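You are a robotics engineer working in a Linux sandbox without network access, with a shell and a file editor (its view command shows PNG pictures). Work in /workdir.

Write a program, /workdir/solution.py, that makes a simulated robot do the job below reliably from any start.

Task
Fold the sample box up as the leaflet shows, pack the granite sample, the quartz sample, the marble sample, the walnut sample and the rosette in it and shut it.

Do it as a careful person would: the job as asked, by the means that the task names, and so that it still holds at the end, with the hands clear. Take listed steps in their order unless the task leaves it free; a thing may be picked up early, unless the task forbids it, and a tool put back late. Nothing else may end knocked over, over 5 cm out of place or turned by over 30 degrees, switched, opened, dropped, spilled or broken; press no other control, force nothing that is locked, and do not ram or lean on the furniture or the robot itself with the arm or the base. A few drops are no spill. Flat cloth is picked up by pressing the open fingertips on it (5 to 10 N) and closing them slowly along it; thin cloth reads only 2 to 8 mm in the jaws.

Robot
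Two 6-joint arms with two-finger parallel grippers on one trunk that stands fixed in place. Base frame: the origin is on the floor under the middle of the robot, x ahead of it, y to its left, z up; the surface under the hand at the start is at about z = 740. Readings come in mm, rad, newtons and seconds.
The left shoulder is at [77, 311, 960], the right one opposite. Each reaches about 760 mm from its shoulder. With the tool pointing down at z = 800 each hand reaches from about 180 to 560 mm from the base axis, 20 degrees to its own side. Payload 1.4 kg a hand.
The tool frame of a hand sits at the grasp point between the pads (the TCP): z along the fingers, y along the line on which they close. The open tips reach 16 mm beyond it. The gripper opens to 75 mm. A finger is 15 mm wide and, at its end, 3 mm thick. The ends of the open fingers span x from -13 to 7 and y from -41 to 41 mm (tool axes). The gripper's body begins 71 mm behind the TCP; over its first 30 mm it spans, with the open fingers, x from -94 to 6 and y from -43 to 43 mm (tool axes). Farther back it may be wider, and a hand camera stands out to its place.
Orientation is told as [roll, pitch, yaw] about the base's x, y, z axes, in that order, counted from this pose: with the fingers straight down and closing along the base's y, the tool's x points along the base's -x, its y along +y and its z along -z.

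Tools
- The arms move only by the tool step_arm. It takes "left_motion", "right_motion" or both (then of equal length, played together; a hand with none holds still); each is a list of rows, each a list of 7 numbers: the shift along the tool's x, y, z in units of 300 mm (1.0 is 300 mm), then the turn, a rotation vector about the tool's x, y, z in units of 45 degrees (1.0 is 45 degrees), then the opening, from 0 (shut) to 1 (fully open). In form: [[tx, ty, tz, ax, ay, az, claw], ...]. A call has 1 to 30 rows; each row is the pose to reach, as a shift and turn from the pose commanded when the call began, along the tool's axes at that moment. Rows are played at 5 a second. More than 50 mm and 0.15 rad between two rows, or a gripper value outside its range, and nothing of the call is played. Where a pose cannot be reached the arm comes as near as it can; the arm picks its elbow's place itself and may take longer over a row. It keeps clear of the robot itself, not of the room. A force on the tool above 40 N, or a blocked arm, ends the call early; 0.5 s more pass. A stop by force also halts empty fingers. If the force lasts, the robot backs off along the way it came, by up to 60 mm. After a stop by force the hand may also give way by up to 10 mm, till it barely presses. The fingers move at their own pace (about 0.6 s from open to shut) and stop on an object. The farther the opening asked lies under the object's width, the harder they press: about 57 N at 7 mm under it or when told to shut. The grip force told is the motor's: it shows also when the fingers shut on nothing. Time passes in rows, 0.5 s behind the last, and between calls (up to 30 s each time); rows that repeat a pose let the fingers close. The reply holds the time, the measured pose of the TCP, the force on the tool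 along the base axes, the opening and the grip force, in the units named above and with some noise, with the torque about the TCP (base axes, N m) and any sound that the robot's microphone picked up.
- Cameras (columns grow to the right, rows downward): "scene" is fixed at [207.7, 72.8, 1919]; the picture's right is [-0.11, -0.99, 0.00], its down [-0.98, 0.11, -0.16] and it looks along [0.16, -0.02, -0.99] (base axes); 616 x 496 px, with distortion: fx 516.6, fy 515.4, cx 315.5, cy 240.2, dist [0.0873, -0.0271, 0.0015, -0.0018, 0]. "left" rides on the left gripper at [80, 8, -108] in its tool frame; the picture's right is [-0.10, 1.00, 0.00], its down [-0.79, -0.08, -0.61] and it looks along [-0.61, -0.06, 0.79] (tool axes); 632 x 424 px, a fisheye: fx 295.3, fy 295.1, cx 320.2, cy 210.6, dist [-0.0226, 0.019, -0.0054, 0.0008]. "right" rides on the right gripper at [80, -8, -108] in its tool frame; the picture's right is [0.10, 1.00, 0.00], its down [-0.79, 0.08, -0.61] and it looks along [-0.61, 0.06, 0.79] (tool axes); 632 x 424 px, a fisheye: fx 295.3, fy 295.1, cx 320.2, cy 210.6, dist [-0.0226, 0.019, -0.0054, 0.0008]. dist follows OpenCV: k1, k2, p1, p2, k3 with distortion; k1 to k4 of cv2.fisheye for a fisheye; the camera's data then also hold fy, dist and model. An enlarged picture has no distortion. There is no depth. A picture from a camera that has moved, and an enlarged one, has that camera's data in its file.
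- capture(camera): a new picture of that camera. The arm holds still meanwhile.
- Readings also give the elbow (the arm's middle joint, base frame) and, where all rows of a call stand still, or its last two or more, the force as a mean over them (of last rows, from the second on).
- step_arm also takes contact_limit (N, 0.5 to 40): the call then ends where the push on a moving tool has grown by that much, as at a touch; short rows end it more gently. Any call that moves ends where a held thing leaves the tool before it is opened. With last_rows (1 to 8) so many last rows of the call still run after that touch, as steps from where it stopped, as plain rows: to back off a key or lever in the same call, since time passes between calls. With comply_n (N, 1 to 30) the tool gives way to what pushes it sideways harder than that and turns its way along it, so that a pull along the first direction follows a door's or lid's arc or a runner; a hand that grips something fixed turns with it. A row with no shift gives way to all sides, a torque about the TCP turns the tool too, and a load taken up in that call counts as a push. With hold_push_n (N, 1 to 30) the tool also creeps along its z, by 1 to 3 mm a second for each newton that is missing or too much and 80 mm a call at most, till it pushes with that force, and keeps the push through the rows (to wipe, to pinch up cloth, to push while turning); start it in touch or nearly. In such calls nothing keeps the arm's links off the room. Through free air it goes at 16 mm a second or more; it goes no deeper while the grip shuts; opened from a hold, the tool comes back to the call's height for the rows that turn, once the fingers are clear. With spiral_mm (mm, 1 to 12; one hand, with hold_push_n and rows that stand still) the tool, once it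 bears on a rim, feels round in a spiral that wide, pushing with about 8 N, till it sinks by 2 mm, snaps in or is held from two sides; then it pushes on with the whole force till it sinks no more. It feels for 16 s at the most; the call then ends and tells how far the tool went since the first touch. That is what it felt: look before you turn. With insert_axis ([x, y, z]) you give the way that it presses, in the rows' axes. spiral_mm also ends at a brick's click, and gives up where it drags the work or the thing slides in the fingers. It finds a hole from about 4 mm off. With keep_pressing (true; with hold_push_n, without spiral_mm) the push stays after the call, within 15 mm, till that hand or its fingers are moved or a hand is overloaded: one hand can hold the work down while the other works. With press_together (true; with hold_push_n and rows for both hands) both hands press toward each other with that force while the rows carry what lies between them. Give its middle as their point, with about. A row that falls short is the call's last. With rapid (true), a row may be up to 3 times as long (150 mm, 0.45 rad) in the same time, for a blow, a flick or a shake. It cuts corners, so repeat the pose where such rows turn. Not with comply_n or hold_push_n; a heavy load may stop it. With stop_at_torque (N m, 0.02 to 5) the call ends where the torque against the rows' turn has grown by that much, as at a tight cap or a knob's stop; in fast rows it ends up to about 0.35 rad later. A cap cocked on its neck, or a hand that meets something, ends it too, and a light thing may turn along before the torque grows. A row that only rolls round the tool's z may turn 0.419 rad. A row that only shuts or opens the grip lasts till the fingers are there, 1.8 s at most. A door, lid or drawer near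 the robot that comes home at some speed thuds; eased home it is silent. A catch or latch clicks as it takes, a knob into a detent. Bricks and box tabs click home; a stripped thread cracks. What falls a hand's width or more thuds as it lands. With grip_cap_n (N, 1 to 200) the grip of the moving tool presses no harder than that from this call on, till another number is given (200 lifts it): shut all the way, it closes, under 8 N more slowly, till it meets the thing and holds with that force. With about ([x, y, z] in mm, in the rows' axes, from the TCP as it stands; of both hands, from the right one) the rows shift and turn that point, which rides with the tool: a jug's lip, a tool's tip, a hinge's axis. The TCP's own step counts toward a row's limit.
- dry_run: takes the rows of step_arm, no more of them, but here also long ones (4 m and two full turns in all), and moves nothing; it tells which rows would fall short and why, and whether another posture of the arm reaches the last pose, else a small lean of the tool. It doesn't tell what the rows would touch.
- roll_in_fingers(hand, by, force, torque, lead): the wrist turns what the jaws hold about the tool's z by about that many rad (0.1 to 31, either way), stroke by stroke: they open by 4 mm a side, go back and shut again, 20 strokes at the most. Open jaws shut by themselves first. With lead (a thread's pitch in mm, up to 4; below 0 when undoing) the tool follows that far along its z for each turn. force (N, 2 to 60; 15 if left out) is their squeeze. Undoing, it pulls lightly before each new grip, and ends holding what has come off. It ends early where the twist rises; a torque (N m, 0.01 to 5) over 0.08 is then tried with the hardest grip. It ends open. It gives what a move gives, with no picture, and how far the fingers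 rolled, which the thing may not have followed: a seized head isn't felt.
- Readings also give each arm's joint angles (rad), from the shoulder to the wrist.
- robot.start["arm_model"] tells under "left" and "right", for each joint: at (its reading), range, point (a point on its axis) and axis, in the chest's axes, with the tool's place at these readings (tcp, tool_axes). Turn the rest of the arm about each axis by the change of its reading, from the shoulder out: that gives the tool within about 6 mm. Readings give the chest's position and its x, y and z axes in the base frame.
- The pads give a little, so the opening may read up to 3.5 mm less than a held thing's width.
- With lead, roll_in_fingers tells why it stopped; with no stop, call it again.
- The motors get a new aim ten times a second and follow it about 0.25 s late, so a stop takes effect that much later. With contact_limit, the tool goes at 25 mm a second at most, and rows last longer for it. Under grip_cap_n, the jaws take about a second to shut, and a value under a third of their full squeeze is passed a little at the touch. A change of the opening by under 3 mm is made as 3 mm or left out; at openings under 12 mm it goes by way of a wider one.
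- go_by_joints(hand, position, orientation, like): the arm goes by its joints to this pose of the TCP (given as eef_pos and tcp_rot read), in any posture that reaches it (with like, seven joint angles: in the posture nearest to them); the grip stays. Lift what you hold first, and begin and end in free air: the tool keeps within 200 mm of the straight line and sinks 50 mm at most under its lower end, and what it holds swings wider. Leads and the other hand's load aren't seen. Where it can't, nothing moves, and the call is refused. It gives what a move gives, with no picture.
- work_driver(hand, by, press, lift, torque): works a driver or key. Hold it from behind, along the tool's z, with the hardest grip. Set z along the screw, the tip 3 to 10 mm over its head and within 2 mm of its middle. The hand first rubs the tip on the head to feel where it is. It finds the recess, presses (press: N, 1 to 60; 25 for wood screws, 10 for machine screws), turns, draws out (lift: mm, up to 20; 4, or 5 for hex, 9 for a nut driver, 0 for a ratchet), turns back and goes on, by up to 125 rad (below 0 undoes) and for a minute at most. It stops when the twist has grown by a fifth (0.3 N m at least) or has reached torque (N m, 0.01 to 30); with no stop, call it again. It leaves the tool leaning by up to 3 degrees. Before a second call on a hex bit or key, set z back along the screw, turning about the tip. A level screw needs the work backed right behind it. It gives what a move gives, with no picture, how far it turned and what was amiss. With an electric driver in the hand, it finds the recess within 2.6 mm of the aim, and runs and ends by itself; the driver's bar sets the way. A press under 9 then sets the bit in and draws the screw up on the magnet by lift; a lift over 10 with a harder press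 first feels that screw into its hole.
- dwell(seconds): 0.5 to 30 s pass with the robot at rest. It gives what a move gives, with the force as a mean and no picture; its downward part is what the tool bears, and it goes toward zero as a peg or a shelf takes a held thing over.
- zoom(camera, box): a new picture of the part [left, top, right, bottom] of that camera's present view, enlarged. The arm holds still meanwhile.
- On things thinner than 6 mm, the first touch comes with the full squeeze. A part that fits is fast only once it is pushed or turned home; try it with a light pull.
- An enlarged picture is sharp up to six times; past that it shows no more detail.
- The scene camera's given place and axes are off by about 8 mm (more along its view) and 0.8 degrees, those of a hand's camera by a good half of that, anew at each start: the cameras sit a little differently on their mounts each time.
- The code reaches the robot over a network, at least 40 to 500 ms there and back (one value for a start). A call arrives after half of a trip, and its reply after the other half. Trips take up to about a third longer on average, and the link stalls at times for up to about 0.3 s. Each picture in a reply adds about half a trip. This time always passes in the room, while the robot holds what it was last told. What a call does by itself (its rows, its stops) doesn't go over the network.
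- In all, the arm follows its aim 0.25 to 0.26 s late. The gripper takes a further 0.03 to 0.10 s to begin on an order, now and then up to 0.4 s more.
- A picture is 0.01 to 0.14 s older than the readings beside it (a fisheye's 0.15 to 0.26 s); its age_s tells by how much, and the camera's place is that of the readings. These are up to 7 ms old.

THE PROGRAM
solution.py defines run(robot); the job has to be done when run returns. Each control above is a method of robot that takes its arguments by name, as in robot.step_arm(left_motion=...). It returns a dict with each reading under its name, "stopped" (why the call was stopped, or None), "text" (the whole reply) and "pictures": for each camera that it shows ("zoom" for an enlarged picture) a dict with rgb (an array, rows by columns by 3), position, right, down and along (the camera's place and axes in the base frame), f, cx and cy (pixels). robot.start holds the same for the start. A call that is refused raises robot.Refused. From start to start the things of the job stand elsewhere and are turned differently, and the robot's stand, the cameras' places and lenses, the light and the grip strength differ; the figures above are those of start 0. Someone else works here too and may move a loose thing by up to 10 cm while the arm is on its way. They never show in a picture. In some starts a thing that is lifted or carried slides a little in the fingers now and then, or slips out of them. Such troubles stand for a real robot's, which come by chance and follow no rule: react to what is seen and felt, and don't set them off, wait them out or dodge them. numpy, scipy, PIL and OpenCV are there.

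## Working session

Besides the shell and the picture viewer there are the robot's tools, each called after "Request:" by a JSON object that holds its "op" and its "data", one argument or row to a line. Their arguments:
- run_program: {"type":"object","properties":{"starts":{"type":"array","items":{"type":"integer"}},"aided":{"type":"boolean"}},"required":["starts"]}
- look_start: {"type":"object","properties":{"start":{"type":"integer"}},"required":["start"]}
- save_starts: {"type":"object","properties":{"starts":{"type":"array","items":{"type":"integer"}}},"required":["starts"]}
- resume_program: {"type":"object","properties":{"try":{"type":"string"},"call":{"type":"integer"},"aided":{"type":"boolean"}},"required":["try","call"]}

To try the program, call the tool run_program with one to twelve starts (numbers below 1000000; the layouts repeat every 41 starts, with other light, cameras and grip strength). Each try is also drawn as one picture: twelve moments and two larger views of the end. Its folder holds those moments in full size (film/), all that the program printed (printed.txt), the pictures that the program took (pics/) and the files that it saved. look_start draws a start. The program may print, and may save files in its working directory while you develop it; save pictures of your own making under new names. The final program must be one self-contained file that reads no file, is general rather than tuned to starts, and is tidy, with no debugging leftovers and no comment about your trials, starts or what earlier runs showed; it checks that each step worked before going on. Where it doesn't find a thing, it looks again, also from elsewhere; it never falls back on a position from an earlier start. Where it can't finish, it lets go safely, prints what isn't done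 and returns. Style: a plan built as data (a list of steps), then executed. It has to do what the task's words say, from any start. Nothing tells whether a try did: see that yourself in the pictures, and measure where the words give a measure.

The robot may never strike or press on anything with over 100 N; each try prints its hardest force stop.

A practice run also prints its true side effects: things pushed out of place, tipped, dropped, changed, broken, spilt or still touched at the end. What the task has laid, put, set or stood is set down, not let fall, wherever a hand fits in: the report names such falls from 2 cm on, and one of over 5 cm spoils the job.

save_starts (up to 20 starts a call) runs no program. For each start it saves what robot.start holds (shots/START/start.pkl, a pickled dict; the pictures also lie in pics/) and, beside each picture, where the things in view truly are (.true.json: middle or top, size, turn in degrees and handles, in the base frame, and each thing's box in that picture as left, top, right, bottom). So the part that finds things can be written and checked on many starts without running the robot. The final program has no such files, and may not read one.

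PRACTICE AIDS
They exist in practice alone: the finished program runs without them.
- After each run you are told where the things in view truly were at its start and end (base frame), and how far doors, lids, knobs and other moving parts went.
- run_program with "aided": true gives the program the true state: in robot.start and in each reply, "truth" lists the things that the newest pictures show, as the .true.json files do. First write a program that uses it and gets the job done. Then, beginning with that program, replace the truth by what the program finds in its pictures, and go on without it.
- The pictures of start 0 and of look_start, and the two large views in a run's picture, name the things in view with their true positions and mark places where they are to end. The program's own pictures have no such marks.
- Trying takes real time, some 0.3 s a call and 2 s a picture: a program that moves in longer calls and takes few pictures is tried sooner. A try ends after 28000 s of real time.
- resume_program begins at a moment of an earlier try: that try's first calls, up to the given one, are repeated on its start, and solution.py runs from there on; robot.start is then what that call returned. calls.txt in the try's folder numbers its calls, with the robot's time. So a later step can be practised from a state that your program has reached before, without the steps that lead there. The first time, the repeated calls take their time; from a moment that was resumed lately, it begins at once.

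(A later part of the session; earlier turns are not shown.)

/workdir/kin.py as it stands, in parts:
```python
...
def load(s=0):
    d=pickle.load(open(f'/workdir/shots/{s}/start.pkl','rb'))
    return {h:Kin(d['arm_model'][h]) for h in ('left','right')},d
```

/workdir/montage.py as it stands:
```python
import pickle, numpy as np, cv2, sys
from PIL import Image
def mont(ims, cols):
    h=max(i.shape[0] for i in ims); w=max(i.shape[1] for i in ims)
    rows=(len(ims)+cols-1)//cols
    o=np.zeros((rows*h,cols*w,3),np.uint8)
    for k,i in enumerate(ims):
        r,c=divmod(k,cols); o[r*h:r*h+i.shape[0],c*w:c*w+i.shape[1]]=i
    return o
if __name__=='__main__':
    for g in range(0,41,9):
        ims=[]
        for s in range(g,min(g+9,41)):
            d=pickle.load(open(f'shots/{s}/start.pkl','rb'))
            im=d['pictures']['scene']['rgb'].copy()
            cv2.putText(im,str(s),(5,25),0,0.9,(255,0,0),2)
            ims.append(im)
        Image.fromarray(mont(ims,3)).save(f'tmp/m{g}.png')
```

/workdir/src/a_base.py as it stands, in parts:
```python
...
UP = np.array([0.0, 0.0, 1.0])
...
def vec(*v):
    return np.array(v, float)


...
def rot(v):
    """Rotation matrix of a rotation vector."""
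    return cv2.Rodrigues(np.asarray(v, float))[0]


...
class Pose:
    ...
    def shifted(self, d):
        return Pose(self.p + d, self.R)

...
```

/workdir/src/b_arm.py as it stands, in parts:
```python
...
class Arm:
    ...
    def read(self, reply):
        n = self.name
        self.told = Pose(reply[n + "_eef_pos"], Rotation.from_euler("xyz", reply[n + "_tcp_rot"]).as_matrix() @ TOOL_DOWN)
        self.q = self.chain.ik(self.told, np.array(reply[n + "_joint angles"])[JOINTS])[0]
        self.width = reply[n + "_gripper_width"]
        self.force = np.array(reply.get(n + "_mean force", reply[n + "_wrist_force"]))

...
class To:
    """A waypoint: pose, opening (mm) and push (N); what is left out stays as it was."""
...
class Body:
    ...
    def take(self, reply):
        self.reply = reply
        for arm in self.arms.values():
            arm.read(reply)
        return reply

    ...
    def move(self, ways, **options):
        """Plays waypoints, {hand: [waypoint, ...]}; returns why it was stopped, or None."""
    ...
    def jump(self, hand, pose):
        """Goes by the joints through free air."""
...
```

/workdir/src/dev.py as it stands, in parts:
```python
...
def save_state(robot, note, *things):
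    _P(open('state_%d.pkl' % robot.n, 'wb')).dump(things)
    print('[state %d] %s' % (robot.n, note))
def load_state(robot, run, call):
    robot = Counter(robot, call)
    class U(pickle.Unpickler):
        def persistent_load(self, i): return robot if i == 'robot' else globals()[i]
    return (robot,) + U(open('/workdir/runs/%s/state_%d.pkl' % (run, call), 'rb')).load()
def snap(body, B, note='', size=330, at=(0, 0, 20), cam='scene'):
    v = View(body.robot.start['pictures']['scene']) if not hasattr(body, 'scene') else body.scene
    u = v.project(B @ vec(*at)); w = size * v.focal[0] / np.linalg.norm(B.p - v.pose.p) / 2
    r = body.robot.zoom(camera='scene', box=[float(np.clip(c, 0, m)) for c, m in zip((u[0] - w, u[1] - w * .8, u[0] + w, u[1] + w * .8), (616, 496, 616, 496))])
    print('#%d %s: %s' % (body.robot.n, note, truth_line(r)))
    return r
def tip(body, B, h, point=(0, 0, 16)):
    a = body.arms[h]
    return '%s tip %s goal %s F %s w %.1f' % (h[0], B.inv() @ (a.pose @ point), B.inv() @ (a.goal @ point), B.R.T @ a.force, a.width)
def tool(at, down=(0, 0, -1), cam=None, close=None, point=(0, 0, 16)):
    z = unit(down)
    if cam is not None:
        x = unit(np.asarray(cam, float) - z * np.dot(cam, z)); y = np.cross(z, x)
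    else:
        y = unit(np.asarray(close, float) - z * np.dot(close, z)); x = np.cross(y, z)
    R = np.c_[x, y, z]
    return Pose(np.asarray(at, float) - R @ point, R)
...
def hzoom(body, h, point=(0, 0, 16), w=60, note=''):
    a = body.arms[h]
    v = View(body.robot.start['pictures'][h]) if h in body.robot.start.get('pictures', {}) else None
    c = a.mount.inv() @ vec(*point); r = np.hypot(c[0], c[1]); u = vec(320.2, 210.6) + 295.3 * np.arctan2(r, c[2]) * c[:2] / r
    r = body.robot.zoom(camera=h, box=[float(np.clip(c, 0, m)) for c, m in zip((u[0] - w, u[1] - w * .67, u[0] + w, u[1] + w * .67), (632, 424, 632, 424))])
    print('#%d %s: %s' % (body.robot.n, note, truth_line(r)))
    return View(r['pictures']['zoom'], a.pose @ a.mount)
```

```bash
cd /workdir && cat src/c_view.py src/dev.py && cat exp/e3.py mk.sh show.py
```

```text
# ----------------------------------------------------------------- cameras

def camera_pose(picture):
    R = np.c_[picture["right"], picture["down"], picture["along"]]
    return Pose(picture["position"], Rotation.from_matrix(R).as_matrix())


class View:
    """A picture with its lens and the place of its camera."""

    def __init__(self, picture, pose=None):
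        self.rgb = np.asarray(picture["rgb"])
        self.pose = camera_pose(picture) if pose is None else pose
        self.focal = vec(picture["f"], picture.get("fy", picture["f"]))
        self.centre = vec(picture["cx"], picture["cy"])
        self.model, self.dist = picture.get("model"), picture.get("dist")

    def project(self, points, pose=None):
        c = (pose or self.pose).inv() @ points
        x, y, z, k = c[..., 0], c[..., 1], c[..., 2], self.dist
        if self.model == "fisheye":
            r = np.hypot(x, y) + 1e-9
            a = np.arctan2(r, z)
            s = a * (1 + a ** 2 * (k[0] + a ** 2 * (k[1] + a ** 2 * (k[2] + a ** 2 * k[3])))) / r
            u, v = np.where(a < 1.06, x * s, -9), y * s
        else:
            z = np.maximum(z, 1e-3)
            u, v = np.clip(x / z, -1.5, 1.5), np.clip(y / z, -1.5, 1.5)
            if self.model == "radial":
                r2 = u * u + v * v
                s = 1 + r2 * (k[0] + r2 * (k[1] + r2 * k[4]))
                u, v = u * s + 2 * k[2] * u * v + k[3] * (r2 + 2 * u * u), v * s + k[2] * (r2 + 2 * v * v) + 2 * k[3] * u * v
        return np.stack([u, v], -1) * self.focal + self.centre


def sample(image, uv, outside=0):
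    """Bilinear values of an image at pixel places of any shape."""
    uv = np.asarray(uv, np.float32)
    flat = uv.reshape(1, -1, 2) if uv.ndim != 3 else uv
    out = cv2.remap(image, flat, None, cv2.INTER_LINEAR, borderMode=cv2.BORDER_CONSTANT, borderValue=outside)
    return out.reshape(uv.shape[:-1] + image.shape[2:])


# --------------------------------------------------------------- the blank

CARD = 3.0
HALF_OUTLINE = [
    (36.5, -188.6), (37.7, -191.5), (68.9, -191.5), (70.7, -188.6), (90.7, -188.6), (94.2, -133.8), (97.6, -133.6),
    (97.4, -79.3), (100.2, -79.3), (100.2, -138), (135.8, -138), (145.8, -118), (146, -79.2), (147.8, -79.2),
    (147.8, 79.2), (146, 79.2), (145.8, 118), (135.8, 138), (100.2, 138), (100.2, 79.2), (97.2, 79.2), (97, 134),
    (93, 134), (92.9, 140), (100.8, 141.7), (110.7, 148.4), (119, 157.9), (127.9, 171.5), (135.3, 187.5),
    (135.3, 263.7), (93.2, 279.7), (93, 287), (87.7, 287), (75.7, 330)]
OUTLINE = np.array(HALF_OUTLINE + [(-x, y) for x, y in HALF_OUTLINE[::-1]])
SLOTS = [np.array([(s * 34.7, -77.4), (s * 34.7, -72.5), (s * 71.9, -72.5), (s * 71.9, -77.4)])[::s] for s in (1, -1)]


def edge_points(polygons, step=5.0, shortest=8.0):
    """Points along the sides of anticlockwise polygons, with their outward normals."""
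    points, normals = [], []
    for polygon in polygons:
        for a, b in zip(polygon, np.roll(polygon, -1, 0)):
            length = np.linalg.norm(b - a)
            if length >= shortest:
                n = max(1, int((length - 4) / step))
                d = (b - a) / length
                points.append(a + np.outer(2 + (np.arange(n) + 0.5) / n * (length - 4), d))
                normals.append(np.tile([d[1], -d[0]], (n, 1)))
    return np.concatenate(points), np.concatenate(normals)


def dark_mask(view):
    """Where the picture shows the black grippers (or anything else as dark)."""
    value = cv2.GaussianBlur(view.rgb.max(2), (0, 0), 1)
    mask = cv2.morphologyEx((value < 0.45 * np.percentile(value, 90)).astype(np.uint8), cv2.MORPH_OPEN, np.ones((5, 5)))
    return cv2.dilate(mask, np.ones((9, 9))).astype(np.float32)


def find_edges(image, blocked, uv, normal, reach):
    """The steepest fall of brightness along each normal: its distance and whether there is one."""
    blur = max(0.7, reach / 12)
    steps = np.arange(-reach - 1, reach + 1.01, 0.5)
    line = uv[:, None] + steps[None, :, None] * normal[:, None]
    value = sample(cv2.GaussianBlur(image, (0, 0), blur), line)
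    bad = sample(blocked, line, 1) > 0.01
    fall = np.where(bad[:, 1:-1], 0, value[:, :-2] - value[:, 2:])
    i = np.clip(fall.argmax(1), 1, fall.shape[1] - 2)
    a, b, c = (fall[np.arange(len(i)), i + k] for k in (-1, 0, 1))
    distance = steps[1:-1][i] + 0.5 * np.clip(0.5 * (a - c) / (a - 2 * b + c - 1e-6), -1, 1)
    return distance, (b > 5.6 / blur) & (a > 0) & (c > 0) & ~bad[:, len(steps) // 2]


def nudge(pose, x):
    return pose @ Pose(x[:3], rot(x[3:6]))


def fit_blank(view, blank, reaches=(30, 20, 12, 8, 5, 3, 3)):
    """The camera's pose relative to the flat blank, its information matrix and the count of agreeing edge points."""
    flat, normals = edge_points([OUTLINE] + SLOTS)
    slit = (np.abs(np.abs(flat[:, 0]) - 98.5) < 2.5) & (np.abs(flat[:, 1]) < 139) & (np.abs(normals[:, 0]) > 0.9)
    narrow = slit | ((np.abs(flat[:, 1] + 75) < 4) & (np.abs(flat[:, 0]) < 73))
    points = np.c_[flat, np.full(len(flat), CARD)]
    normals = np.c_[normals, np.zeros(len(flat))]
    blue, blocked = view.rgb[..., 2].astype(np.float32), dark_mask(view)
    camera = blank.inv() @ view.pose
    for reach in reaches:
        uv = view.project(points, camera)
        along = unit(view.project(points + np.cross(UP, normals), camera) - uv + 1e-9)
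        n = np.c_[along[:, 1], -along[:, 0]]
        n *= np.sign(((view.project(points + normals, camera) - uv) * n).sum(1))[:, None]
        distance, found = find_edges(blue, blocked, uv, n, reach)
        found &= ~narrow | (reach <= 4)
        J = np.stack([((view.project(points, nudge(camera, e)) - uv) * n).sum(1) / e.sum()
                      for e in np.diag([0.1] * 3 + [1e-3] * 3)], 1)
        J[~found] = 0
        x = np.zeros(6)
        for k in range(8):
            weight = found / (1 + ((distance - J @ x) / max(0.4, reach / 4 / (1 + k / 3))) ** 2) ** 2
            H = (J.T * weight) @ J + np.diag([1e-3] * 3 + [1e2] * 3)
            x = np.linalg.solve(H, (J.T * weight) @ distance)
        camera = nudge(camera, x)
    return camera, H, int((weight > 0.5).sum())


# ------------------------------------------------------------- calibration

def calibrate(arms, shots, blank):
    """Fits joint offsets, camera mounts and the blank's pose to shots (hand, q, camera in the blank, information)."""
    fixed = []
    for hand, q, seen, H in shots:
        spread = 0.3 ** 2 * np.linalg.inv(H) + np.diag([0.5 ** 2] * 3 + [np.radians(0.12) ** 2] * 3)
        fixed.append((q + SAG * arms[hand].chain.weight_torque(q), np.linalg.cholesky(np.linalg.inv(spread)).T))
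    prior = np.r_[np.tile(np.r_[np.radians([0.8, 0.6, 0.6, 1.5, 1.5, 1.5]), [4.0] * 3, np.radians([0.5] * 3)], 2), 50, 50, 0.3, 0.3]

    def unpack(x):
        x = x * prior
        mounts = {h: nudge(arms[h].mount_told, x[12 * i + 6:12 * i + 12]) for i, h in enumerate(HANDS)}
        return {h: x[12 * i:12 * i + 6] for i, h in enumerate(HANDS)}, mounts, nudge(blank, [*x[24:27], 0, 0, x[27]])

    def misses(x):
        offsets, mounts, place = unpack(x)
        out = []
        for (hand, _, seen, _), (q, weight) in zip(shots, fixed):
            d = (place @ seen).inv() @ arms[hand].chain.fk(q + offsets[hand]) @ mounts[hand]
            out.append(weight @ np.r_[d.p, log_rot(d.R)])
        return np.r_[np.concatenate(out), x]

    best = least_squares(misses, np.zeros(28), loss="soft_l1", f_scale=2.0, max_nfev=12)
    offsets, mounts, place = unpack(best.x)
    for h in HANDS:
        arms[h].offset, arms[h].mount = offsets[h], mounts[h]
    return place, np.linalg.norm(best.fun[:-28].reshape(-1, 6), axis=1)


# ---- development helpers
import pickle, os, time
np.set_printoptions(precision=1, suppress=True, linewidth=200)
SHORT = {'right side': 'RS', 'left side': 'LS', 'right front ear': 'RFE', 'left front ear': 'LFE', 'right back ear': 'RBE', 'left back ear': 'LBE',
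         'front wall': 'FW', 'wall top': 'WT', 'inner wall': 'IW', 'back wall': 'BW', 'lid': 'LID', 'lid flap': 'FLAP', 'right lid wing': 'RW', 'left lid wing': 'LW'}
def truth_box(reply):
    for t in reply.get('truth', []):
        if t['name'] == 'sample box':
            return Pose([*t['centre'][:2], TABLE_Z], rz(t['yaw']))
def truth_line(reply):
    o = []
    for t in reply.get('truth', []):
        n = t['name'][11:]
        if t['name'] == 'sample box': o.insert(0, 'box %s y%d t%s' % ([int(c) for c in t['centre']], t['yaw'], t['tilt']))
        elif n in SHORT and abs(t['now']) > 0.6: o.append('%s=%.0f' % (SHORT[n], t['now']))
    return ' '.join(o)
class Counter:
    def __init__(self, robot, n=0):
        self._r, self.n, self.start, self.Refused = robot, n, robot.start, robot.Refused
    def __getattr__(self, name):
        def call(**kw):
            try:
                r = getattr(self._r, name)(**kw)
            finally:
                self.n += 1
            self.last = r
            odd = [l for l in r['text'].split('\n') if name in ('step_arm', 'go_by_joints') and not l.startswith(('time_s', 'left_', 'right_', 'chest ')) and 'joints allow a turn' not in l]
            if odd or r['stopped']: print('  <%d %s: %s | %s>' % (self.n, name, r['stopped'], ' / '.join(odd)[:400]))
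            return r
        return call
class _P(pickle.Pickler):
    def persistent_id(self, o):
        if isinstance(o, Counter): return 'robot'
        if (isinstance(o, type) or callable(o)) and globals().get(getattr(o, '__name__', '')) is o and getattr(o, '__module__', '') == __name__: return o.__name__
def save_state(robot, note, *things):
    _P(open('state_%d.pkl' % robot.n, 'wb')).dump(things)
    print('[state %d] %s' % (robot.n, note))
def load_state(robot, run, call):
    robot = Counter(robot, call)
    class U(pickle.Unpickler):
        def persistent_load(self, i): return robot if i == 'robot' else globals()[i]
    return (robot,) + U(open('/workdir/runs/%s/state_%d.pkl' % (run, call), 'rb')).load()
def snap(body, B, note='', size=330, at=(0, 0, 20), cam='scene'):
    v = View(body.robot.start['pictures']['scene']) if not hasattr(body, 'scene') else body.scene
    u = v.project(B @ vec(*at)); w = size * v.focal[0] / np.linalg.norm(B.p - v.pose.p) / 2
    r = body.robot.zoom(camera='scene', box=[float(np.clip(c, 0, m)) for c, m in zip((u[0] - w, u[1] - w * .8, u[0] + w, u[1] + w * .8), (616, 496, 616, 496))])
    print('#%d %s: %s' % (body.robot.n, note, truth_line(r)))
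    return r
def tip(body, B, h, point=(0, 0, 16)):
    a = body.arms[h]
    return '%s tip %s goal %s F %s w %.1f' % (h[0], B.inv() @ (a.pose @ point), B.inv() @ (a.goal @ point), B.R.T @ a.force, a.width)
def tool(at, down=(0, 0, -1), cam=None, close=None, point=(0, 0, 16)):
    z = unit(down)
    if cam is not None:
        x = unit(np.asarray(cam, float) - z * np.dot(cam, z)); y = np.cross(z, x)
    else:
        y = unit(np.asarray(close, float) - z * np.dot(close, z)); x = np.cross(y, z)
    R = np.c_[x, y, z]
    return Pose(np.asarray(at, float) - R @ point, R)
PARK = {'left': Pose((230, 470, 960), TOOL_DOWN), 'right': Pose((230, -470, 960), TOOL_DOWN)}
def dev_calibrate(body, blank):
    shots = []
    for h in HANDS: body.jump(h, PARK[h])
    for h in HANDS:
        arm = body.arms[h]
        c = blank.p
        az = np.degrees(np.arctan2(c[1] - arm.chain.points[0][1], c[0] - 60))
        for roll, pitch, spin, dist in ((0, -5, 0, 300), (25, -20, 80, 260), (-20, 10, 95, 300), (-25, -10, 30, 230), (25, -10, -30, 230), (20, 10, -95, 300), (-25, -20, -80, 260), (0, -30, 0, 280)):
            R = rz(az) @ rx(roll) @ ry(pitch) @ rz(spin) @ TOOL_DOWN
            best = None
            for k in range(8):
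                d = R @ unit([-0.45, 0, 0.89])
                cam = c - d * dist - rz(az) @ vec(20 * k, 0, 0)
                P = Pose(cam - R @ vec(80, 0, -108), R)
                P.p[2] = max(P.p[2], 830)
                q, miss = arm.solve(P)
                if miss < 1 and arm.slack(q) > 0.05: best = P; break
            if best is None: continue
            body.jump(h, best); body.take(body.robot.dwell(seconds=0.5))
            seen, H, n = fit_blank(body.look(h), blank)
            if n > 60: shots.append((h, arm.q.copy(), seen, H))
        body.jump(h, PARK[h])
    place, miss = calibrate(body.arms, shots, blank)
    print('cal', len(shots), miss, place.p, place.yaw())
    return place
def hzoom(body, h, point=(0, 0, 16), w=60, note=''):
    a = body.arms[h]
    v = View(body.robot.start['pictures'][h]) if h in body.robot.start.get('pictures', {}) else None
    c = a.mount.inv() @ vec(*point); r = np.hypot(c[0], c[1]); u = vec(320.2, 210.6) + 295.3 * np.arctan2(r, c[2]) * c[:2] / r
    r = body.robot.zoom(camera=h, box=[float(np.clip(c, 0, m)) for c, m in zip((u[0] - w, u[1] - w * .67, u[0] + w, u[1] + w * .67), (632, 424, 632, 424))])
    print('#%d %s: %s' % (body.robot.n, note, truth_line(r)))
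    return View(r['pictures']['zoom'], a.pose @ a.mount)
def run(robot):
    robot, body, B = load_state(robot, '009_start39', 46)
    hold = lambda z: B @ tool((-60, -40, z), down=B.R.T @ (0.35, -0.45, -1), cam=B.R.T @ (-1, 1, 0))
    body.jump('left', hold(90)); body.move({'left': [To(gap=0), To(hold(10)), To(hold(2), push=(0, 0, -15))]})
    for lean, gap in ((10, 60),):
        dn = (-np.sin(np.radians(lean)), 0, -np.cos(np.radians(lean)))
        T = tool((0, 0, 0), down=dn, cam=(0, 1, 0)); sg = np.sign(T.R[0, 1])
        pt = (0, sg * gap / 2, 16)
        P = lambda x, z: B @ tool((x, 50, z), down=dn, cam=(0, 1, 0), point=pt)
        body.jump('right', P(160, 90)); body.move({'right': [To(gap=gap), To(P(155, 10)), To(P(151, -1), speed=50)]})
        def arc(a, n=8.0, r=50):
            d = vec(np.cos(np.radians(a)), 0, np.sin(np.radians(a)))
            return To(P(96.5 + r * d[0], r * d[2] - 1), push=B.R @ (-n * d), speed=50)
        body.move({'right': [arc(0), To(rows=2)], 'left': [To(push=B.R @ vec(4, 0, -15), speed=50)]})
        print(tip(body, B, 'right', pt), tip(body, B, 'left')); hzoom(body, 'right', pt, 40)
        save_state(robot, 'pushed', body, B)
        for a in (10, 20, 30, 45):
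            body.move({'right': [arc(a - 5), arc(a), To(rows=2)]}); print(tip(body, B, 'right', pt)); hzoom(body, 'right', pt, 40, a)
        save_state(robot, 'up', body, B)
        body.move({'right': [arc(45, 0), To(P(165, 50), push=(0, 0, 0), speed=50)]}); snap(body, B, 'let go', 200, (148, 20, 20))
        save_state(robot, 'let go', body, B)
#!/bin/bash
cd /workdir; cat src/[a-z]_*.py src/dev.py "$1" > solution.py; python3 -c "import solution"
import sys,glob,os
from montage import *
run=glob.glob(f'runs/{sys.argv[1]}*')[0]; cols=int(sys.argv[2]); scale=float(sys.argv[3])
if len(sys.argv)>4 and sys.argv[4].isdigit(): fs=[glob.glob(f'{run}/pics/{int(n):03d}_*.png')[0] for n in sys.argv[4:]]
else: fs=sorted(glob.glob(f'{run}/'+(sys.argv[4] if len(sys.argv)>4 else 'pics/*zoom.png')))
ims=[]
for f in fs:
    im=cv2.resize(np.array(Image.open(f).convert('RGB')),None,fx=scale,fy=scale,interpolation=cv2.INTER_AREA)
    cv2.putText(im,os.path.basename(f)[:-4],(3,16),0,0.55,(255,0,0),2); ims.append(im)
Image.fromarray(mont(ims,cols)).save('tmp/a.png'); print(len(ims))
```

```bash
cd /workdir && ls runs runs/016_start39 runs/016_start39/pics start0/pics pics state && python3 -c "
import json
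d=json.load(open('shots/39/pics/000_scene.true.json'))
for t in (d if isinstance(d,list) else d['things']): print(json.dumps(t)[:420])
"
```

```text
pics:

runs:
004_start0
005_start4
006_start0
007_start32
007_start39
008_start39
009_start39
010_start39
011_start39
012_start39
013_start39
014_start39
015_start39
016_start39

runs/016_start39:
calls.txt
film
film.png
pics
printed.txt
solution.py
state_52.pkl
state_60.pkl
state_62.pkl

runs/016_start39/pics:
064_zoom.json
064_zoom.png
066_zoom.json
066_zoom.png
068_zoom.json
068_zoom.png
070_zoom.json
070_zoom.png
073_zoom.json
073_zoom.png
075_zoom.json
075_zoom.png

start0/pics:
000_left.json
000_left.png
000_right.json
000_right.png
000_scene.json
000_scene.png

state:
s420.pkl
{"name": "sample box", "centre": [420.0, -113.0, 741.0], "size": [193.0, 163.0, 3.0], "yaw": -165.0, "tilt": 0, "foot_top_z": [740.0, 743.0], "box": [301, 242, 427, 336]}
{"name": "granite sample", "centre": [377.0, 186.0, 750.0], "size": [50.0, 50.0, 20.0], "yaw": 70.0, "tilt": 0, "foot_top_z": [740.0, 760.0], "box": [295, 180, 320, 201]}
{"name": "sample box inside", "top": [420.0, -114.0, 743.0], "size": [166.0, 126.0], "yaw": -165.0}
{"name": "quartz sample", "centre": [477.0, 130.0, 750.0], "size": [50.0, 50.0, 20.0], "yaw": -102.0, "tilt": 0, "foot_top_z": [740.0, 760.0], "box": [344, 188, 367, 209]}
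{"name": "marble sample", "centre": [259.0, 308.0, 750.0], "size": [50.0, 50.0, 20.0], "yaw": 135.0, "tilt": 0, "foot_top_z": [740.0, 760.0], "box": [235, 154, 263, 178]}
{"name": "walnut sample", "centre": [607.0, 226.0, 749.0], "size": [70.0, 45.0, 19.0], "yaw": -94.0, "tilt": 0, "foot_top_z": [740.0, 759.0], "box": [382, 151, 408, 176]}
{"name": "rosette", "centre": [506.0, 245.0, 750.0], "size": [56.0, 56.0, 20.0], "yaw": -142.0, "tilt": 0, "foot_top_z": [740.0, 759.0], "box": [337, 153, 369, 179]}
{"name": "sample box right front ear", "centre": [275.0, -39.0, 741.0], "handles": [[273.0, -16.0, 741.0]], "moves": "turns", "axis": [0.97, 0.25, 0.0], "pivot": [281.0, -68.0, 741.0], "now": -0.0, "shut_open": [90.0, 0.0], "box": [272, 258, 300, 286]}
{"name": "sample box inner wall", "centre": [378.0, 47.0, 741.0], "handles": [[374.0, 63.0, 741.0]], "moves": "turns", "axis": [0.97, 0.25, 0.0], "pivot": [385.0, 22.0, 741.0], "now": -0.0, "shut_open": [90.0, 0.0], "box": [281, 213, 365, 256]}
{"name": "sample box right side", "centre": [301.0, -143.0, 741.0], "moves": "turns", "axis": [-0.25, 0.97, 0.0], "pivot": [326.0, -137.0, 741.0], "now": 0.0, "shut_open": [90.0, 0.0], "box": [279, 277, 341, 347]}
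{"name": "sample box front wall", "centre": [393.0, -9.0, 741.0], "moves": "turns", "axis": [0.97, 0.25, 0.0], "pivot": [399.0, -34.0, 741.0], "now": -0.0, "shut_open": [90.0, 0.0], "box": [290, 226, 380, 276]}
{"name": "sample box wall top", "centre": [386.0, 19.0, 741.0], "moves": "turns", "axis": [0.97, 0.25, 0.0], "pivot": [386.0, 16.0, 741.0], "now": -0.0, "shut_open": [90.0, 0.0], "box": [290, 226, 367, 259]}
{"name": "sample box left front ear", "centre": [511.0, 22.0, 741.0], "handles": [[495.0, 42.0, 741.0]], "moves": "turns", "axis": [0.97, 0.25, 0.0], "pivot": [519.0, -6.0, 741.0], "now": -0.0, "shut_open": [90.0, 0.0], "box": [368, 219, 401, 243]}
{"name": "sample box right back ear", "centre": [328.0, -246.0, 741.0], "handles": [[338.0, -267.0, 741.0]], "moves": "turns", "axis": [-0.97, -0.25, 0.0], "pivot": [320.0, -219.0, 741.0], "now": 0.0, "shut_open": [90.0, 0.0], "box": [318, 335, 356, 370]}
{"name": "sample box back wall", "centre": [447.0, -216.0, 741.0], "moves": "turns", "axis": [-0.97, -0.25, 0.0], "pivot": [440.0, -192.0, 741.0], "now": -0.0, "shut_open": [90.0, 0.0], "box": [341, 295, 444, 359]}
{"name": "sample box left side", "centre": [538.0, -82.0, 741.0], "moves": "turns", "axis": [0.25, -0.97, 0.0], "pivot": [513.0, -88.0, 741.0], "now": 0.0, "shut_open": [90.0, 0.0], "box": [382, 235, 448, 295]}
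```

View /workdir/start0/pics/000_scene.png

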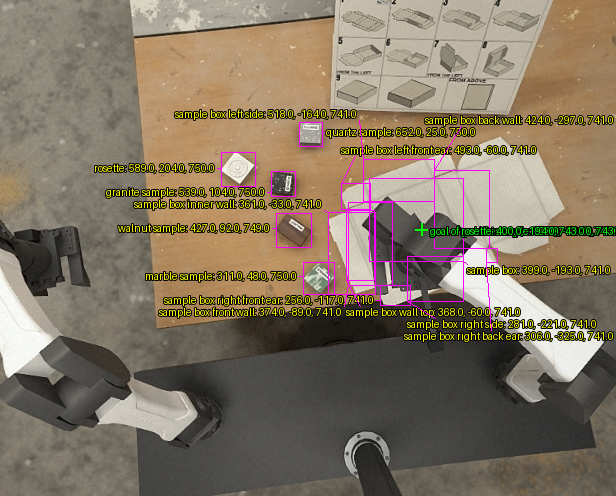

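```bash
cd /workdir && cat > exp/e4.py <<'EOF'
def edge_way(B, hinge, out, r, cam, gap, lean):
    out = vec(*out); hinge = vec(*hinge); axis = np.cross(out, UP)
    def P(a, extra=0.0, z=0.0, tilt=None):
        Ra = rot(axis * np.radians(a))
        t = np.radians(-lean if tilt is None else tilt)
        dn = rot(axis * t) @ -UP
        T = tool((0, 0, 0), down=dn, cam=cam)
        pt = (0, np.sign(T.R[:, 1] @ out) * gap / 2, 16)
        P.pt = pt
        return B @ tool(hinge + Ra @ (out * (r + extra) + z * UP), down=dn, cam=cam, point=pt)
    def F(a, n, up=0.0):
        return B.R @ rot(axis * np.radians(a)) @ (-n * out + up * UP)
    return P, F
def run(robot):
    robot, body, B = load_state(robot, '009_start39', 46)
    hold = lambda z: B @ tool((-20, -20, z), down=B.R.T @ (0.35, -0.45, -1), cam=B.R.T @ (-1, 1, 0))
    body.jump('left', hold(90)); body.move({'left': [To(gap=0), To(hold(10)), To(hold(2), push=(0, 0, -15))]})
    gap = 50
    P, F = edge_way(B, (128, 78, 0), (0, 1, 0), 60, (1, 0, 0), gap, 5)
    body.jump('right', P(0, 8, 80)); body.move({'right': [To(gap=gap), To(P(0, 6, 10)), To(P(0, 5, -1), speed=50), To(P(0, 0, -1), push=F(0, 5), speed=50), To(rows=2)]})
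    print(tip(body, B, 'right', P.pt), tip(body, B, 'left')); hzoom(body, 'right', P.pt, 50)
    save_state(robot, 'pushed', body, B)
    body.move({'right': [To(P(a, 0, -1, -5 + a * 0.5), push=F(a, 5), speed=100) for a in range(5, 46, 5)] + [To(rows=2)]})
    print(tip(body, B, 'right', P.pt)); hzoom(body, 'right', P.pt, 80); snap(body, B, 'up', 200, (120, 100, 20))
    save_state(robot, 'up', body, B)
EOF
./mk.sh exp/e4.py
```

```text
(no output)
```

Request:
{"op": "resume_program", "data": {
  "try": "009_start39",
  "call": 46,
  "aided": true
}}

```text
start 39: the program ran to its end; ended at 57 s after 8 calls; force stops 0; side effects: sample box is still touched; sample box right back ear is still touched; picture: runs/017_start39/film.png
truly, at the start (base frame, mm): sample box middle [420.0, -113.0, 741.0], turned -165.0 degrees; granite sample middle [377.0, 186.0, 750.0], turned 70.0 degrees; sample box inside top [420.0, -114.0, 743.0], turned -165.0 degrees; quartz sample middle [477.0, 130.0, 750.0], turned -102.0 degrees; marble sample middle [259.0, 308.0, 750.0], turned 135.0 degrees; walnut sample middle [607.0, 226.0, 749.0], turned -94.0 degrees; rosette middle [506.0, 245.0, 750.0], turned -142.0 degrees; sample box right front ear middle [275.0, -39.0, 741.0], turned to -0.0 degrees (shut 90.0, open 0.0); sample box inner wall middle [378.0, 47.0, 741.0], turned to -0.0 degrees (shut 90.0, open 0.0); sample box right side middle [301.0, -143.0, 741.0], turned to 0.0 degrees (shut 90.0, open 0.0); sample box front wall middle [393.0, -9.0, 741.0], turned to -0.0 degrees (shut 90.0, open 0.0); sample box wall top middle [386.0, 19.0, 741.0], turned to -0.0 degrees (shut 90.0, open 0.0); sample box left front ear middle [511.0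, 22.0, 741.0], turned to -0.0 degrees (shut 90.0, open 0.0); sample box right back ear middle [328.0, -246.0, 741.0], turned to 0.0 degrees (shut 90.0, open 0.0); sample box back wall middle [447.0, -216.0, 741.0], turned to -0.0 degrees (shut 90.0, open 0.0); sample box left side middle [538.0, -82.0, 741.0], turned to 0.0 degrees (shut 90.0, open 0.0)
truly, at the end (base frame, mm): sample box middle [420.0, -113.0, 741.0], turned -166.0 degrees; granite sample middle [377.0, 186.0, 750.0], turned 70.0 degrees; sample box inside top [420.0, -114.0, 743.0], turned -166.0 degrees; quartz sample middle [477.0, 130.0, 750.0], turned -102.0 degrees; marble sample middle [259.0, 308.0, 750.0], turned 135.0 degrees; walnut sample middle [607.0, 226.0, 749.0], turned -94.0 degrees; rosette middle [506.0, 245.0, 750.0], turned -142.0 degrees; sample box right back ear middle [326.0, -239.0, 761.0], turned to 43.4 degrees (shut 90.0, open 0.0); sample box front wall middle [393.0, -9.0, 741.0], turned to 0.0 degrees (shut 90.0, open 0.0); sample box right side middle [301.0, -143.0, 741.0], turned to -0.0 degrees (shut 90.0, open 0.0); sample box wall top middle [386.0, 19.0, 742.0], turned to -0.0 degrees (shut 90.0, open 0.0); sample box left side middle [538.0, -82.0, 741.0], turned to 0.0 degrees (shut 90.0, open 0.0); sample box right lid wing middle [365.0, -346.0, 741.0], turned to 0.0 degrees (shut 90.0, open 0.0); sample box left front ear middle [511.0, 22.0, 742.0], turned to 0.0 degrees (shut 90.0, open 0.0); sample box inner wall middle [378.0, 47.0, 742.0], turned to -0.0 degrees (shut 90.0, open 0.0); sample box back wall middle [446.0, -216.0, 741.0], turned to 0.0 degrees (shut 90.0, open 0.0)
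truly, parts that move: sample box right front ear turns from 90 (shut) to 0 (open) degrees: -0 at the start, -0 to -0 on the way, -0 at the end; sample box inner wall turns from 90 (shut) to 0 (open) degrees: -0 at the start, -0 to -0 on the way, -0 at the end; sample box right side turns from 90 (shut) to 0 (open) degrees: 0 at the start, 0 to 0 on the way, -0 at the end; sample box front wall turns from 90 (shut) to 0 (open) degrees: -0 at the start, -0 to -0 on the way, 0 at the end; sample box wall top turns from 90 (shut) to 0 (open) degrees: -0 at the start, -0 to -0 on the way, -0 at the end; sample box left front ear turns from 90 (shut) to 0 (open) degrees: -0 at the start, -0 to -0 on the way, 0 at the end; sample box right back ear turns from 90 (shut) to 0 (open) degrees: 0 at the start, 0 to 43.4 on the way, 43.4 at the end; sample box back wall turns from 90 (shut) to 0 (open) degrees: -0 at the start, -0 to -0 on the way, 0 at the end
r tip [129.2 133.9  -1.2] goal [128. 138.  -1.] F [-1.9  5.8 -0.1] w 50.4 l tip [-15.3 -27.5  -0.1] goal [-20. -20.   2.] F [-0.8  1.5 17.8] w 0.0
#51 : box [420, -113, 741] y-165 t0
[state 51] pushed
r tip [128.5 118.9  39. ] goal [128.  121.1  41.7] F [1.7 4.5 2.6] w 50.3
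#53 : box [420, -113, 741] y-166 t0 RBE=43
#54 up: box [420, -113, 741] y-166 t0 RBE=43
[state 54] up
```

```bash
cd /workdir && python3 - <<'EOF'
s=open('exp/e4.py').read()
i=s.index('def run')
open('src/dev.py','a').write(s[:i])
open('exp/e5.py','w').write('''
def run(robot):
    robot, body, B = load_state(robot, '017_start39', 54)
    gap = 50
    P, F = edge_way(B, (128, 78, 0), (0, 1, 0), 60, (1, 0, 0), gap, 5)
    at = (120, 100, 20)
    body.move({'right': [To(P(45, 0, -1, 17), push=(0, 0, 0), speed=50), To(P(45, 20, -1, 17), speed=50), To(gap=0, rows=3)]})
    snap(body, B, 'released', 200, at)
    body.take(robot.dwell(seconds=10)); snap(body, B, 'after 10 s', 200, at)
    T = lambda y, z: B @ tool((122, y, z), cam=(1, 0, 0))
    body.move({'right': [To(T(150, 50)), To(T(150, 20))]})
    def Q(a): return T(78 + 45 * np.cos(np.radians(a)) + 3, 45 * np.sin(np.radians(a)) - 8)
    for a0, a in ((40, 70), (50, 90), (70, 110), (90, 130)):
        body.move({'right': [To(Q(b), speed=80) for b in range(a0, a + 1, 10)] + [To(rows=3)]})
        print(tip(body, B, 'right')); snap(body, B, 'pushed %d' % a, 200, at)
        body.move({'right': [To(Q(a).shifted(B.R @ vec(0, 45, 0)), speed=80), To(rows=2)]})
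        print(tip(body, B, 'right')); snap(body, B, 'released', 200, at)
    body.take(robot.dwell(seconds=20)); snap(body, B, 'after 20 s', 200, at)
    save_state(robot, 'ear up', body, B)
''')
EOF
./mk.sh exp/e5.py
```

```text
(no output)
```

Request:
{"op": "resume_program", "data": {
  "try": "017_start39",
  "call": 54,
  "aided": true
}}

```text
start 39: the program ran to its end; ended at 110 s after 23 calls; force stops 0; side effects: sample box is still touched; picture: runs/018_start39/film.png
truly, at the start (base frame, mm): sample box middle [420.0, -113.0, 741.0], turned -165.0 degrees; granite sample middle [377.0, 186.0, 750.0], turned 70.0 degrees; sample box inside top [420.0, -114.0, 743.0], turned -165.0 degrees; quartz sample middle [477.0, 130.0, 750.0], turned -102.0 degrees; marble sample middle [259.0, 308.0, 750.0], turned 135.0 degrees; walnut sample middle [607.0, 226.0, 749.0], turned -94.0 degrees; rosette middle [506.0, 245.0, 750.0], turned -142.0 degrees; sample box right front ear middle [275.0, -39.0, 741.0], turned to -0.0 degrees (shut 90.0, open 0.0); sample box inner wall middle [378.0, 47.0, 741.0], turned to -0.0 degrees (shut 90.0, open 0.0); sample box right side middle [301.0, -143.0, 741.0], turned to 0.0 degrees (shut 90.0, open 0.0); sample box front wall middle [393.0, -9.0, 741.0], turned to -0.0 degrees (shut 90.0, open 0.0); sample box wall top middle [386.0, 19.0, 741.0], turned to -0.0 degrees (shut 90.0, open 0.0); sample box left front ear middle [511.0, 22.0, 741.0], turned to -0.0 degrees (shut 90.0, open 0.0); sample box right back ear middle [328.0, -246.0, 741.0], turned to 0.0 degrees (shut 90.0, open 0.0); sample box back wall middle [447.0, -216.0, 741.0], turned to -0.0 degrees (shut 90.0, open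 0.0); sample box left side middle [538.0, -82.0, 741.0], turned to 0.0 degrees (shut 90.0, open 0.0)
truly, at the end (base frame, mm): sample box middle [420.0, -113.0, 741.0], turned -166.0 degrees; granite sample middle [377.0, 186.0, 750.0], turned 70.0 degrees; sample box inside top [420.0, -114.0, 743.0], turned -166.0 degrees; quartz sample middle [477.0, 130.0, 750.0], turned -102.0 degrees; marble sample middle [259.0, 308.0, 750.0], turned 135.0 degrees; walnut sample middle [607.0, 226.0, 749.0], turned -94.0 degrees; rosette middle [506.0, 245.0, 750.0], turned -142.0 degrees; sample box right back ear middle [328.0, -245.0, 750.0], turned to 18.0 degrees (shut 90.0, open 0.0); sample box front wall middle [393.0, -9.0, 741.0], turned to 0.0 degrees (shut 90.0, open 0.0); sample box right side middle [301.0, -143.0, 741.0], turned to 0.0 degrees (shut 90.0, open 0.0); sample box wall top middle [386.0, 19.0, 741.0], turned to -0.0 degrees (shut 90.0, open 0.0); sample box left side middle [538.0, -82.0, 741.0], turned to 0.0 degrees (shut 90.0, open 0.0); sample box right lid wing middle [365.0, -346.0, 741.0], turned to 0.0 degrees (shut 90.0, open 0.0); sample box back wall middle [446.0, -216.0, 741.0], turned to 0.0 degrees (shut 90.0, open 0.0); sample box left front ear middle [511.0, 22.0, 742.0], turned to 0.0 degrees (shut 90.0, open 0.0); sample box inner wall middle [379.0, 47.0, 741.0], turned to -0.0 degrees (shut 90.0, open 0.0)
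truly, parts that move: sample box right front ear turns from 90 (shut) to 0 (open) degrees: -0 at the start, -0 to -0 on the way, 0 at the end; sample box inner wall turns from 90 (shut) to 0 (open) degrees: -0 at the start, -0 to -0 on the way, -0 at the end; sample box right side turns from 90 (shut) to 0 (open) degrees: 0 at the start, 0 to 0 on the way, 0 at the end; sample box front wall turns from 90 (shut) to 0 (open) degrees: -0 at the start, -0 to -0 on the way, 0 at the end; sample box wall top turns from 90 (shut) to 0 (open) degrees: -0 at the start, -0 to -0 on the way, -0 at the end; sample box left front ear turns from 90 (shut) to 0 (open) degrees: -0 at the start, -0 to -0 on the way, 0 at the end; sample box right back ear turns from 90 (shut) to 0 (open) degrees: 0 at the start, 0 to 43.4 on the way, 18 at the end; sample box back wall turns from 90 (shut) to 0 (open) degrees: -0 at the start, -0 to -0 on the way, 0 at the end
#56 released: box [420, -113, 741] y-166 t0 RBE=18
#58 after 10 s: box [420, -113, 741] y-166 t0 RBE=18
r tip [120.6  98.7  34. ] goal [122.   96.4  34.3] F [-1.7  0.4 -1.7] w 0.0
#61 pushed 70: box [420, -113, 741] y-166 t0 RBE=18
r tip [123.  142.7  33.1] goal [122.  141.4  34.3] F [ 3.3 -1.2  0.7] w 0.0
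#63 released: box [420, -113, 741] y-166 t0 RBE=18
r tip [120.7  80.5  36.8] goal [122.  81.  37.] F [ 0.3  0.9 -1.7] w 0.0
#65 pushed 90: box [420, -113, 741] y-166 t0 RBE=18
r tip [122.  124.9  36.2] goal [122. 126.  37.] F [ 0.1 -0.4  1.1] w 0.0
#67 released: box [420, -113, 741] y-166 t0 RBE=18
r tip [119.8  64.1  35. ] goal [122.   65.6  34.3] F [-0.   0.6  1.5] w 0.0
#69 pushed 110: box [420, -113, 741] y-166 t0 RBE=18
r tip [122.8 109.   33.6] goal [122.  110.6  34.3] F [ 1.8 -0.6  0.2] w 0.0
#71 released: box [420, -113, 741] y-166 t0 RBE=18
r tip [120.9  52.   26.4] goal [122.   52.1  26.5] F [-0.8  0.6  0.9] w 0.0
#73 pushed 130: box [420, -113, 741] y-166 t0 RBE=18
r tip [123.6  97.9  27.1] goal [122.   97.1  26.5] F [-1.3 -0.5 -1. ] w 0.0
#75 released: box [420, -113, 741] y-166 t0 RBE=18
#77 after 20 s: box [420, -113, 741] y-166 t0 RBE=18
[state 77] ear up
```

```bash
cd /workdir && cat > exp/e5.py <<'EOF'
def run(robot):
    robot, body, B = load_state(robot, '018_start39', 77)
    at = (120, 100, 20)
    def Q(a, r=45, off=3):
        t = np.radians(np.interp(a, [0, 90, 130], [-45, -10, 10]))
        a = np.radians(a)
        return B @ tool((122, 78 + r * np.cos(a) + off * np.sin(a), r * np.sin(a) - off * np.cos(a)), down=(0, np.sin(t), -np.cos(t)), cam=(1, 0, 0))
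    body.move({'right': [To(Q(40, 90)), To(Q(10, 75)), To(Q(13, 48), speed=60)]})
    for a0, a in ((20, 60), (40, 90), (70, 110), (90, 130)):
        body.move({'right': [To(Q(b), speed=80) for b in range(a0, a + 1, 10)] + [To(rows=3)]})
        print(tip(body, B, 'right')); snap(body, B, 'pushed %d' % a, 200, at)
        body.move({'right': [To(Q(a - 20), speed=80), To(Q(a - 40), speed=80), To(rows=2)]})
        print(tip(body, B, 'right')); snap(body, B, 'released', 200, at)
    body.take(robot.dwell(seconds=20)); snap(body, B, 'after 20 s', 200, at)
    save_state(robot, 'ear up', body, B)
EOF
./mk.sh exp/e5.py
```

```text
(no output)
```

Request:
{"op": "resume_program", "data": {
  "try": "018_start39",
  "call": 77,
  "aided": true
}}

```text
start 39: the program ran to its end; ended at 152 s after 19 calls; force stops 0; side effects: sample box is still touched; sample box right back ear is still touched; picture: runs/019_start39/film.png
truly, at the start (base frame, mm): sample box middle [420.0, -113.0, 741.0], turned -165.0 degrees; granite sample middle [377.0, 186.0, 750.0], turned 70.0 degrees; sample box inside top [420.0, -114.0, 743.0], turned -165.0 degrees; quartz sample middle [477.0, 130.0, 750.0], turned -102.0 degrees; marble sample middle [259.0, 308.0, 750.0], turned 135.0 degrees; walnut sample middle [607.0, 226.0, 749.0], turned -94.0 degrees; rosette middle [506.0, 245.0, 750.0], turned -142.0 degrees; sample box right front ear middle [275.0, -39.0, 741.0], turned to -0.0 degrees (shut 90.0, open 0.0); sample box inner wall middle [378.0, 47.0, 741.0], turned to -0.0 degrees (shut 90.0, open 0.0); sample box right side middle [301.0, -143.0, 741.0], turned to 0.0 degrees (shut 90.0, open 0.0); sample box front wall middle [393.0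, -9.0, 741.0], turned to -0.0 degrees (shut 90.0, open 0.0); sample box wall top middle [386.0, 19.0, 741.0], turned to -0.0 degrees (shut 90.0, open 0.0); sample box left front ear middle [511.0, 22.0, 741.0], turned to -0.0 degrees (shut 90.0, open 0.0); sample box right back ear middle [328.0, -246.0, 741.0], turned to 0.0 degrees (shut 90.0, open 0.0); sample box back wall middle [447.0, -216.0, 741.0], turned to -0.0 degrees (shut 90.0, open 0.0); sample box left side middle [538.0, -82.0, 741.0], turned to 0.0 degrees (shut 90.0, open 0.0)
truly, at the end (base frame, mm): sample box middle [420.0, -113.0, 741.0], turned -166.0 degrees; granite sample middle [377.0, 186.0, 750.0], turned 70.0 degrees; sample box inside top [420.0, -114.0, 743.0], turned -166.0 degrees; quartz sample middle [477.0, 130.0, 750.0], turned -102.0 degrees; marble sample middle [259.0, 308.0, 750.0], turned 135.0 degrees; walnut sample middle [607.0, 226.0, 749.0], turned -94.0 degrees; rosette middle [506.0, 245.0, 750.0], turned -142.0 degrees; sample box right back ear middle [321.0, -219.0, 770.0], turned to 90.1 degrees (shut 90.0, open 0.0); sample box front wall middle [393.0, -9.0, 741.0], turned to 0.0 degrees (shut 90.0, open 0.0); sample box right side middle [301.0, -143.0, 742.0], turned to 0.0 degrees (shut 90.0, open 0.0); sample box wall top middle [386.0, 19.0, 741.0], turned to -0.0 degrees (shut 90.0, open 0.0); sample box left side middle [538.0, -82.0, 742.0], turned to 0.0 degrees (shut 90.0, open 0.0); sample box left front ear middle [511.0, 22.0, 742.0], turned to -0.0 degrees (shut 90.0, open 0.0); sample box inner wall middle [379.0, 47.0, 741.0], turned to -0.0 degrees (shut 90.0, open 0.0); sample box back wall middle [446.0, -216.0, 741.0], turned to 0.0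 degrees (shut 90.0, open 0.0); sample box right lid wing middle [364.0, -346.0, 742.0], turned to 0.0 degrees (shut 90.0, open 0.0)
truly, parts that move: sample box right front ear turns from 90 (shut) to 0 (open) degrees: -0 at the start, -0 to -0 on the way, 0 at the end; sample box inner wall turns from 90 (shut) to 0 (open) degrees: -0 at the start, -0 to -0 on the way, -0 at the end; sample box right side turns from 90 (shut) to 0 (open) degrees: 0 at the start, 0 to 0 on the way, 0 at the end; sample box front wall turns from 90 (shut) to 0 (open) degrees: -0 at the start, -0 to -0 on the way, 0 at the end; sample box wall top turns from 90 (shut) to 0 (open) degrees: -0 at the start, -0 to -0 on the way, -0 at the end; sample box left front ear turns from 90 (shut) to 0 (open) degrees: -0 at the start, -0 to -0 on the way, -0 at the end; sample box right back ear turns from 90 (shut) to 0 (open) degrees: 0 at the start, 0 to 121.8 on the way, 90.1 at the end; sample box back wall turns from 90 (shut) to 0 (open) degrees: -0 at the start, -0 to -0 on the way, 0 at the end
r tip [121.2 108.3  37.9] goal [122.  103.1  37.5] F [-2.2  2.5 -0.1] w 0.0
#80 pushed 60: box [420, -112, 741] y-166 t0 RBE=58
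r tip [123.4 122.   11.2] goal [122.  121.3  12.6] F [ 2.4 -2.1  1.4] w 0.0
#82 released: box [420, -112, 741] y-166 t0 RBE=31
r tip [121.6  82.1  43.6] goal [122.  81.  45.] F [-2.9  1.2 -1.3] w 0.0
#84 pushed 90: box [420, -112, 741] y-166 t0 RBE=88
r tip [122.4 109.7  32. ] goal [122.  109.2  32.5] F [ 3.3 -1.5  0.8] w 0.0
#86 released: box [420, -112, 741] y-166 t0 RBE=55
r tip [121.9  67.   42.8] goal [122.   65.4  43.3] F [3.1 1.2 0.5] w 0.0
#88 pushed 110: box [420, -112, 741] y-166 t0 RBE=108
r tip [122.2  96.8  40.9] goal [122.   96.2  41.3] F [ 0.8 -0.3  0.8] w 0.0
#90 released: box [420, -112, 741] y-166 t0 RBE=73
r tip [123.2  56.5  39.9] goal [122.   51.4  36.4] F [1.7 3.1 1. ] w 0.0
#92 pushed 130: box [420, -112, 741] y-166 t0 RBE=122
r tip [122.3  81.1  45.6] goal [122.  81.  45.] F [ 3.8 -0.8  0.9] w 0.0
#94 released: box [420, -112, 741] y-166 t0 RBE=90
#96 after 20 s: box [420, -113, 741] y-166 t0 RBE=90
[state 96] ear up
```

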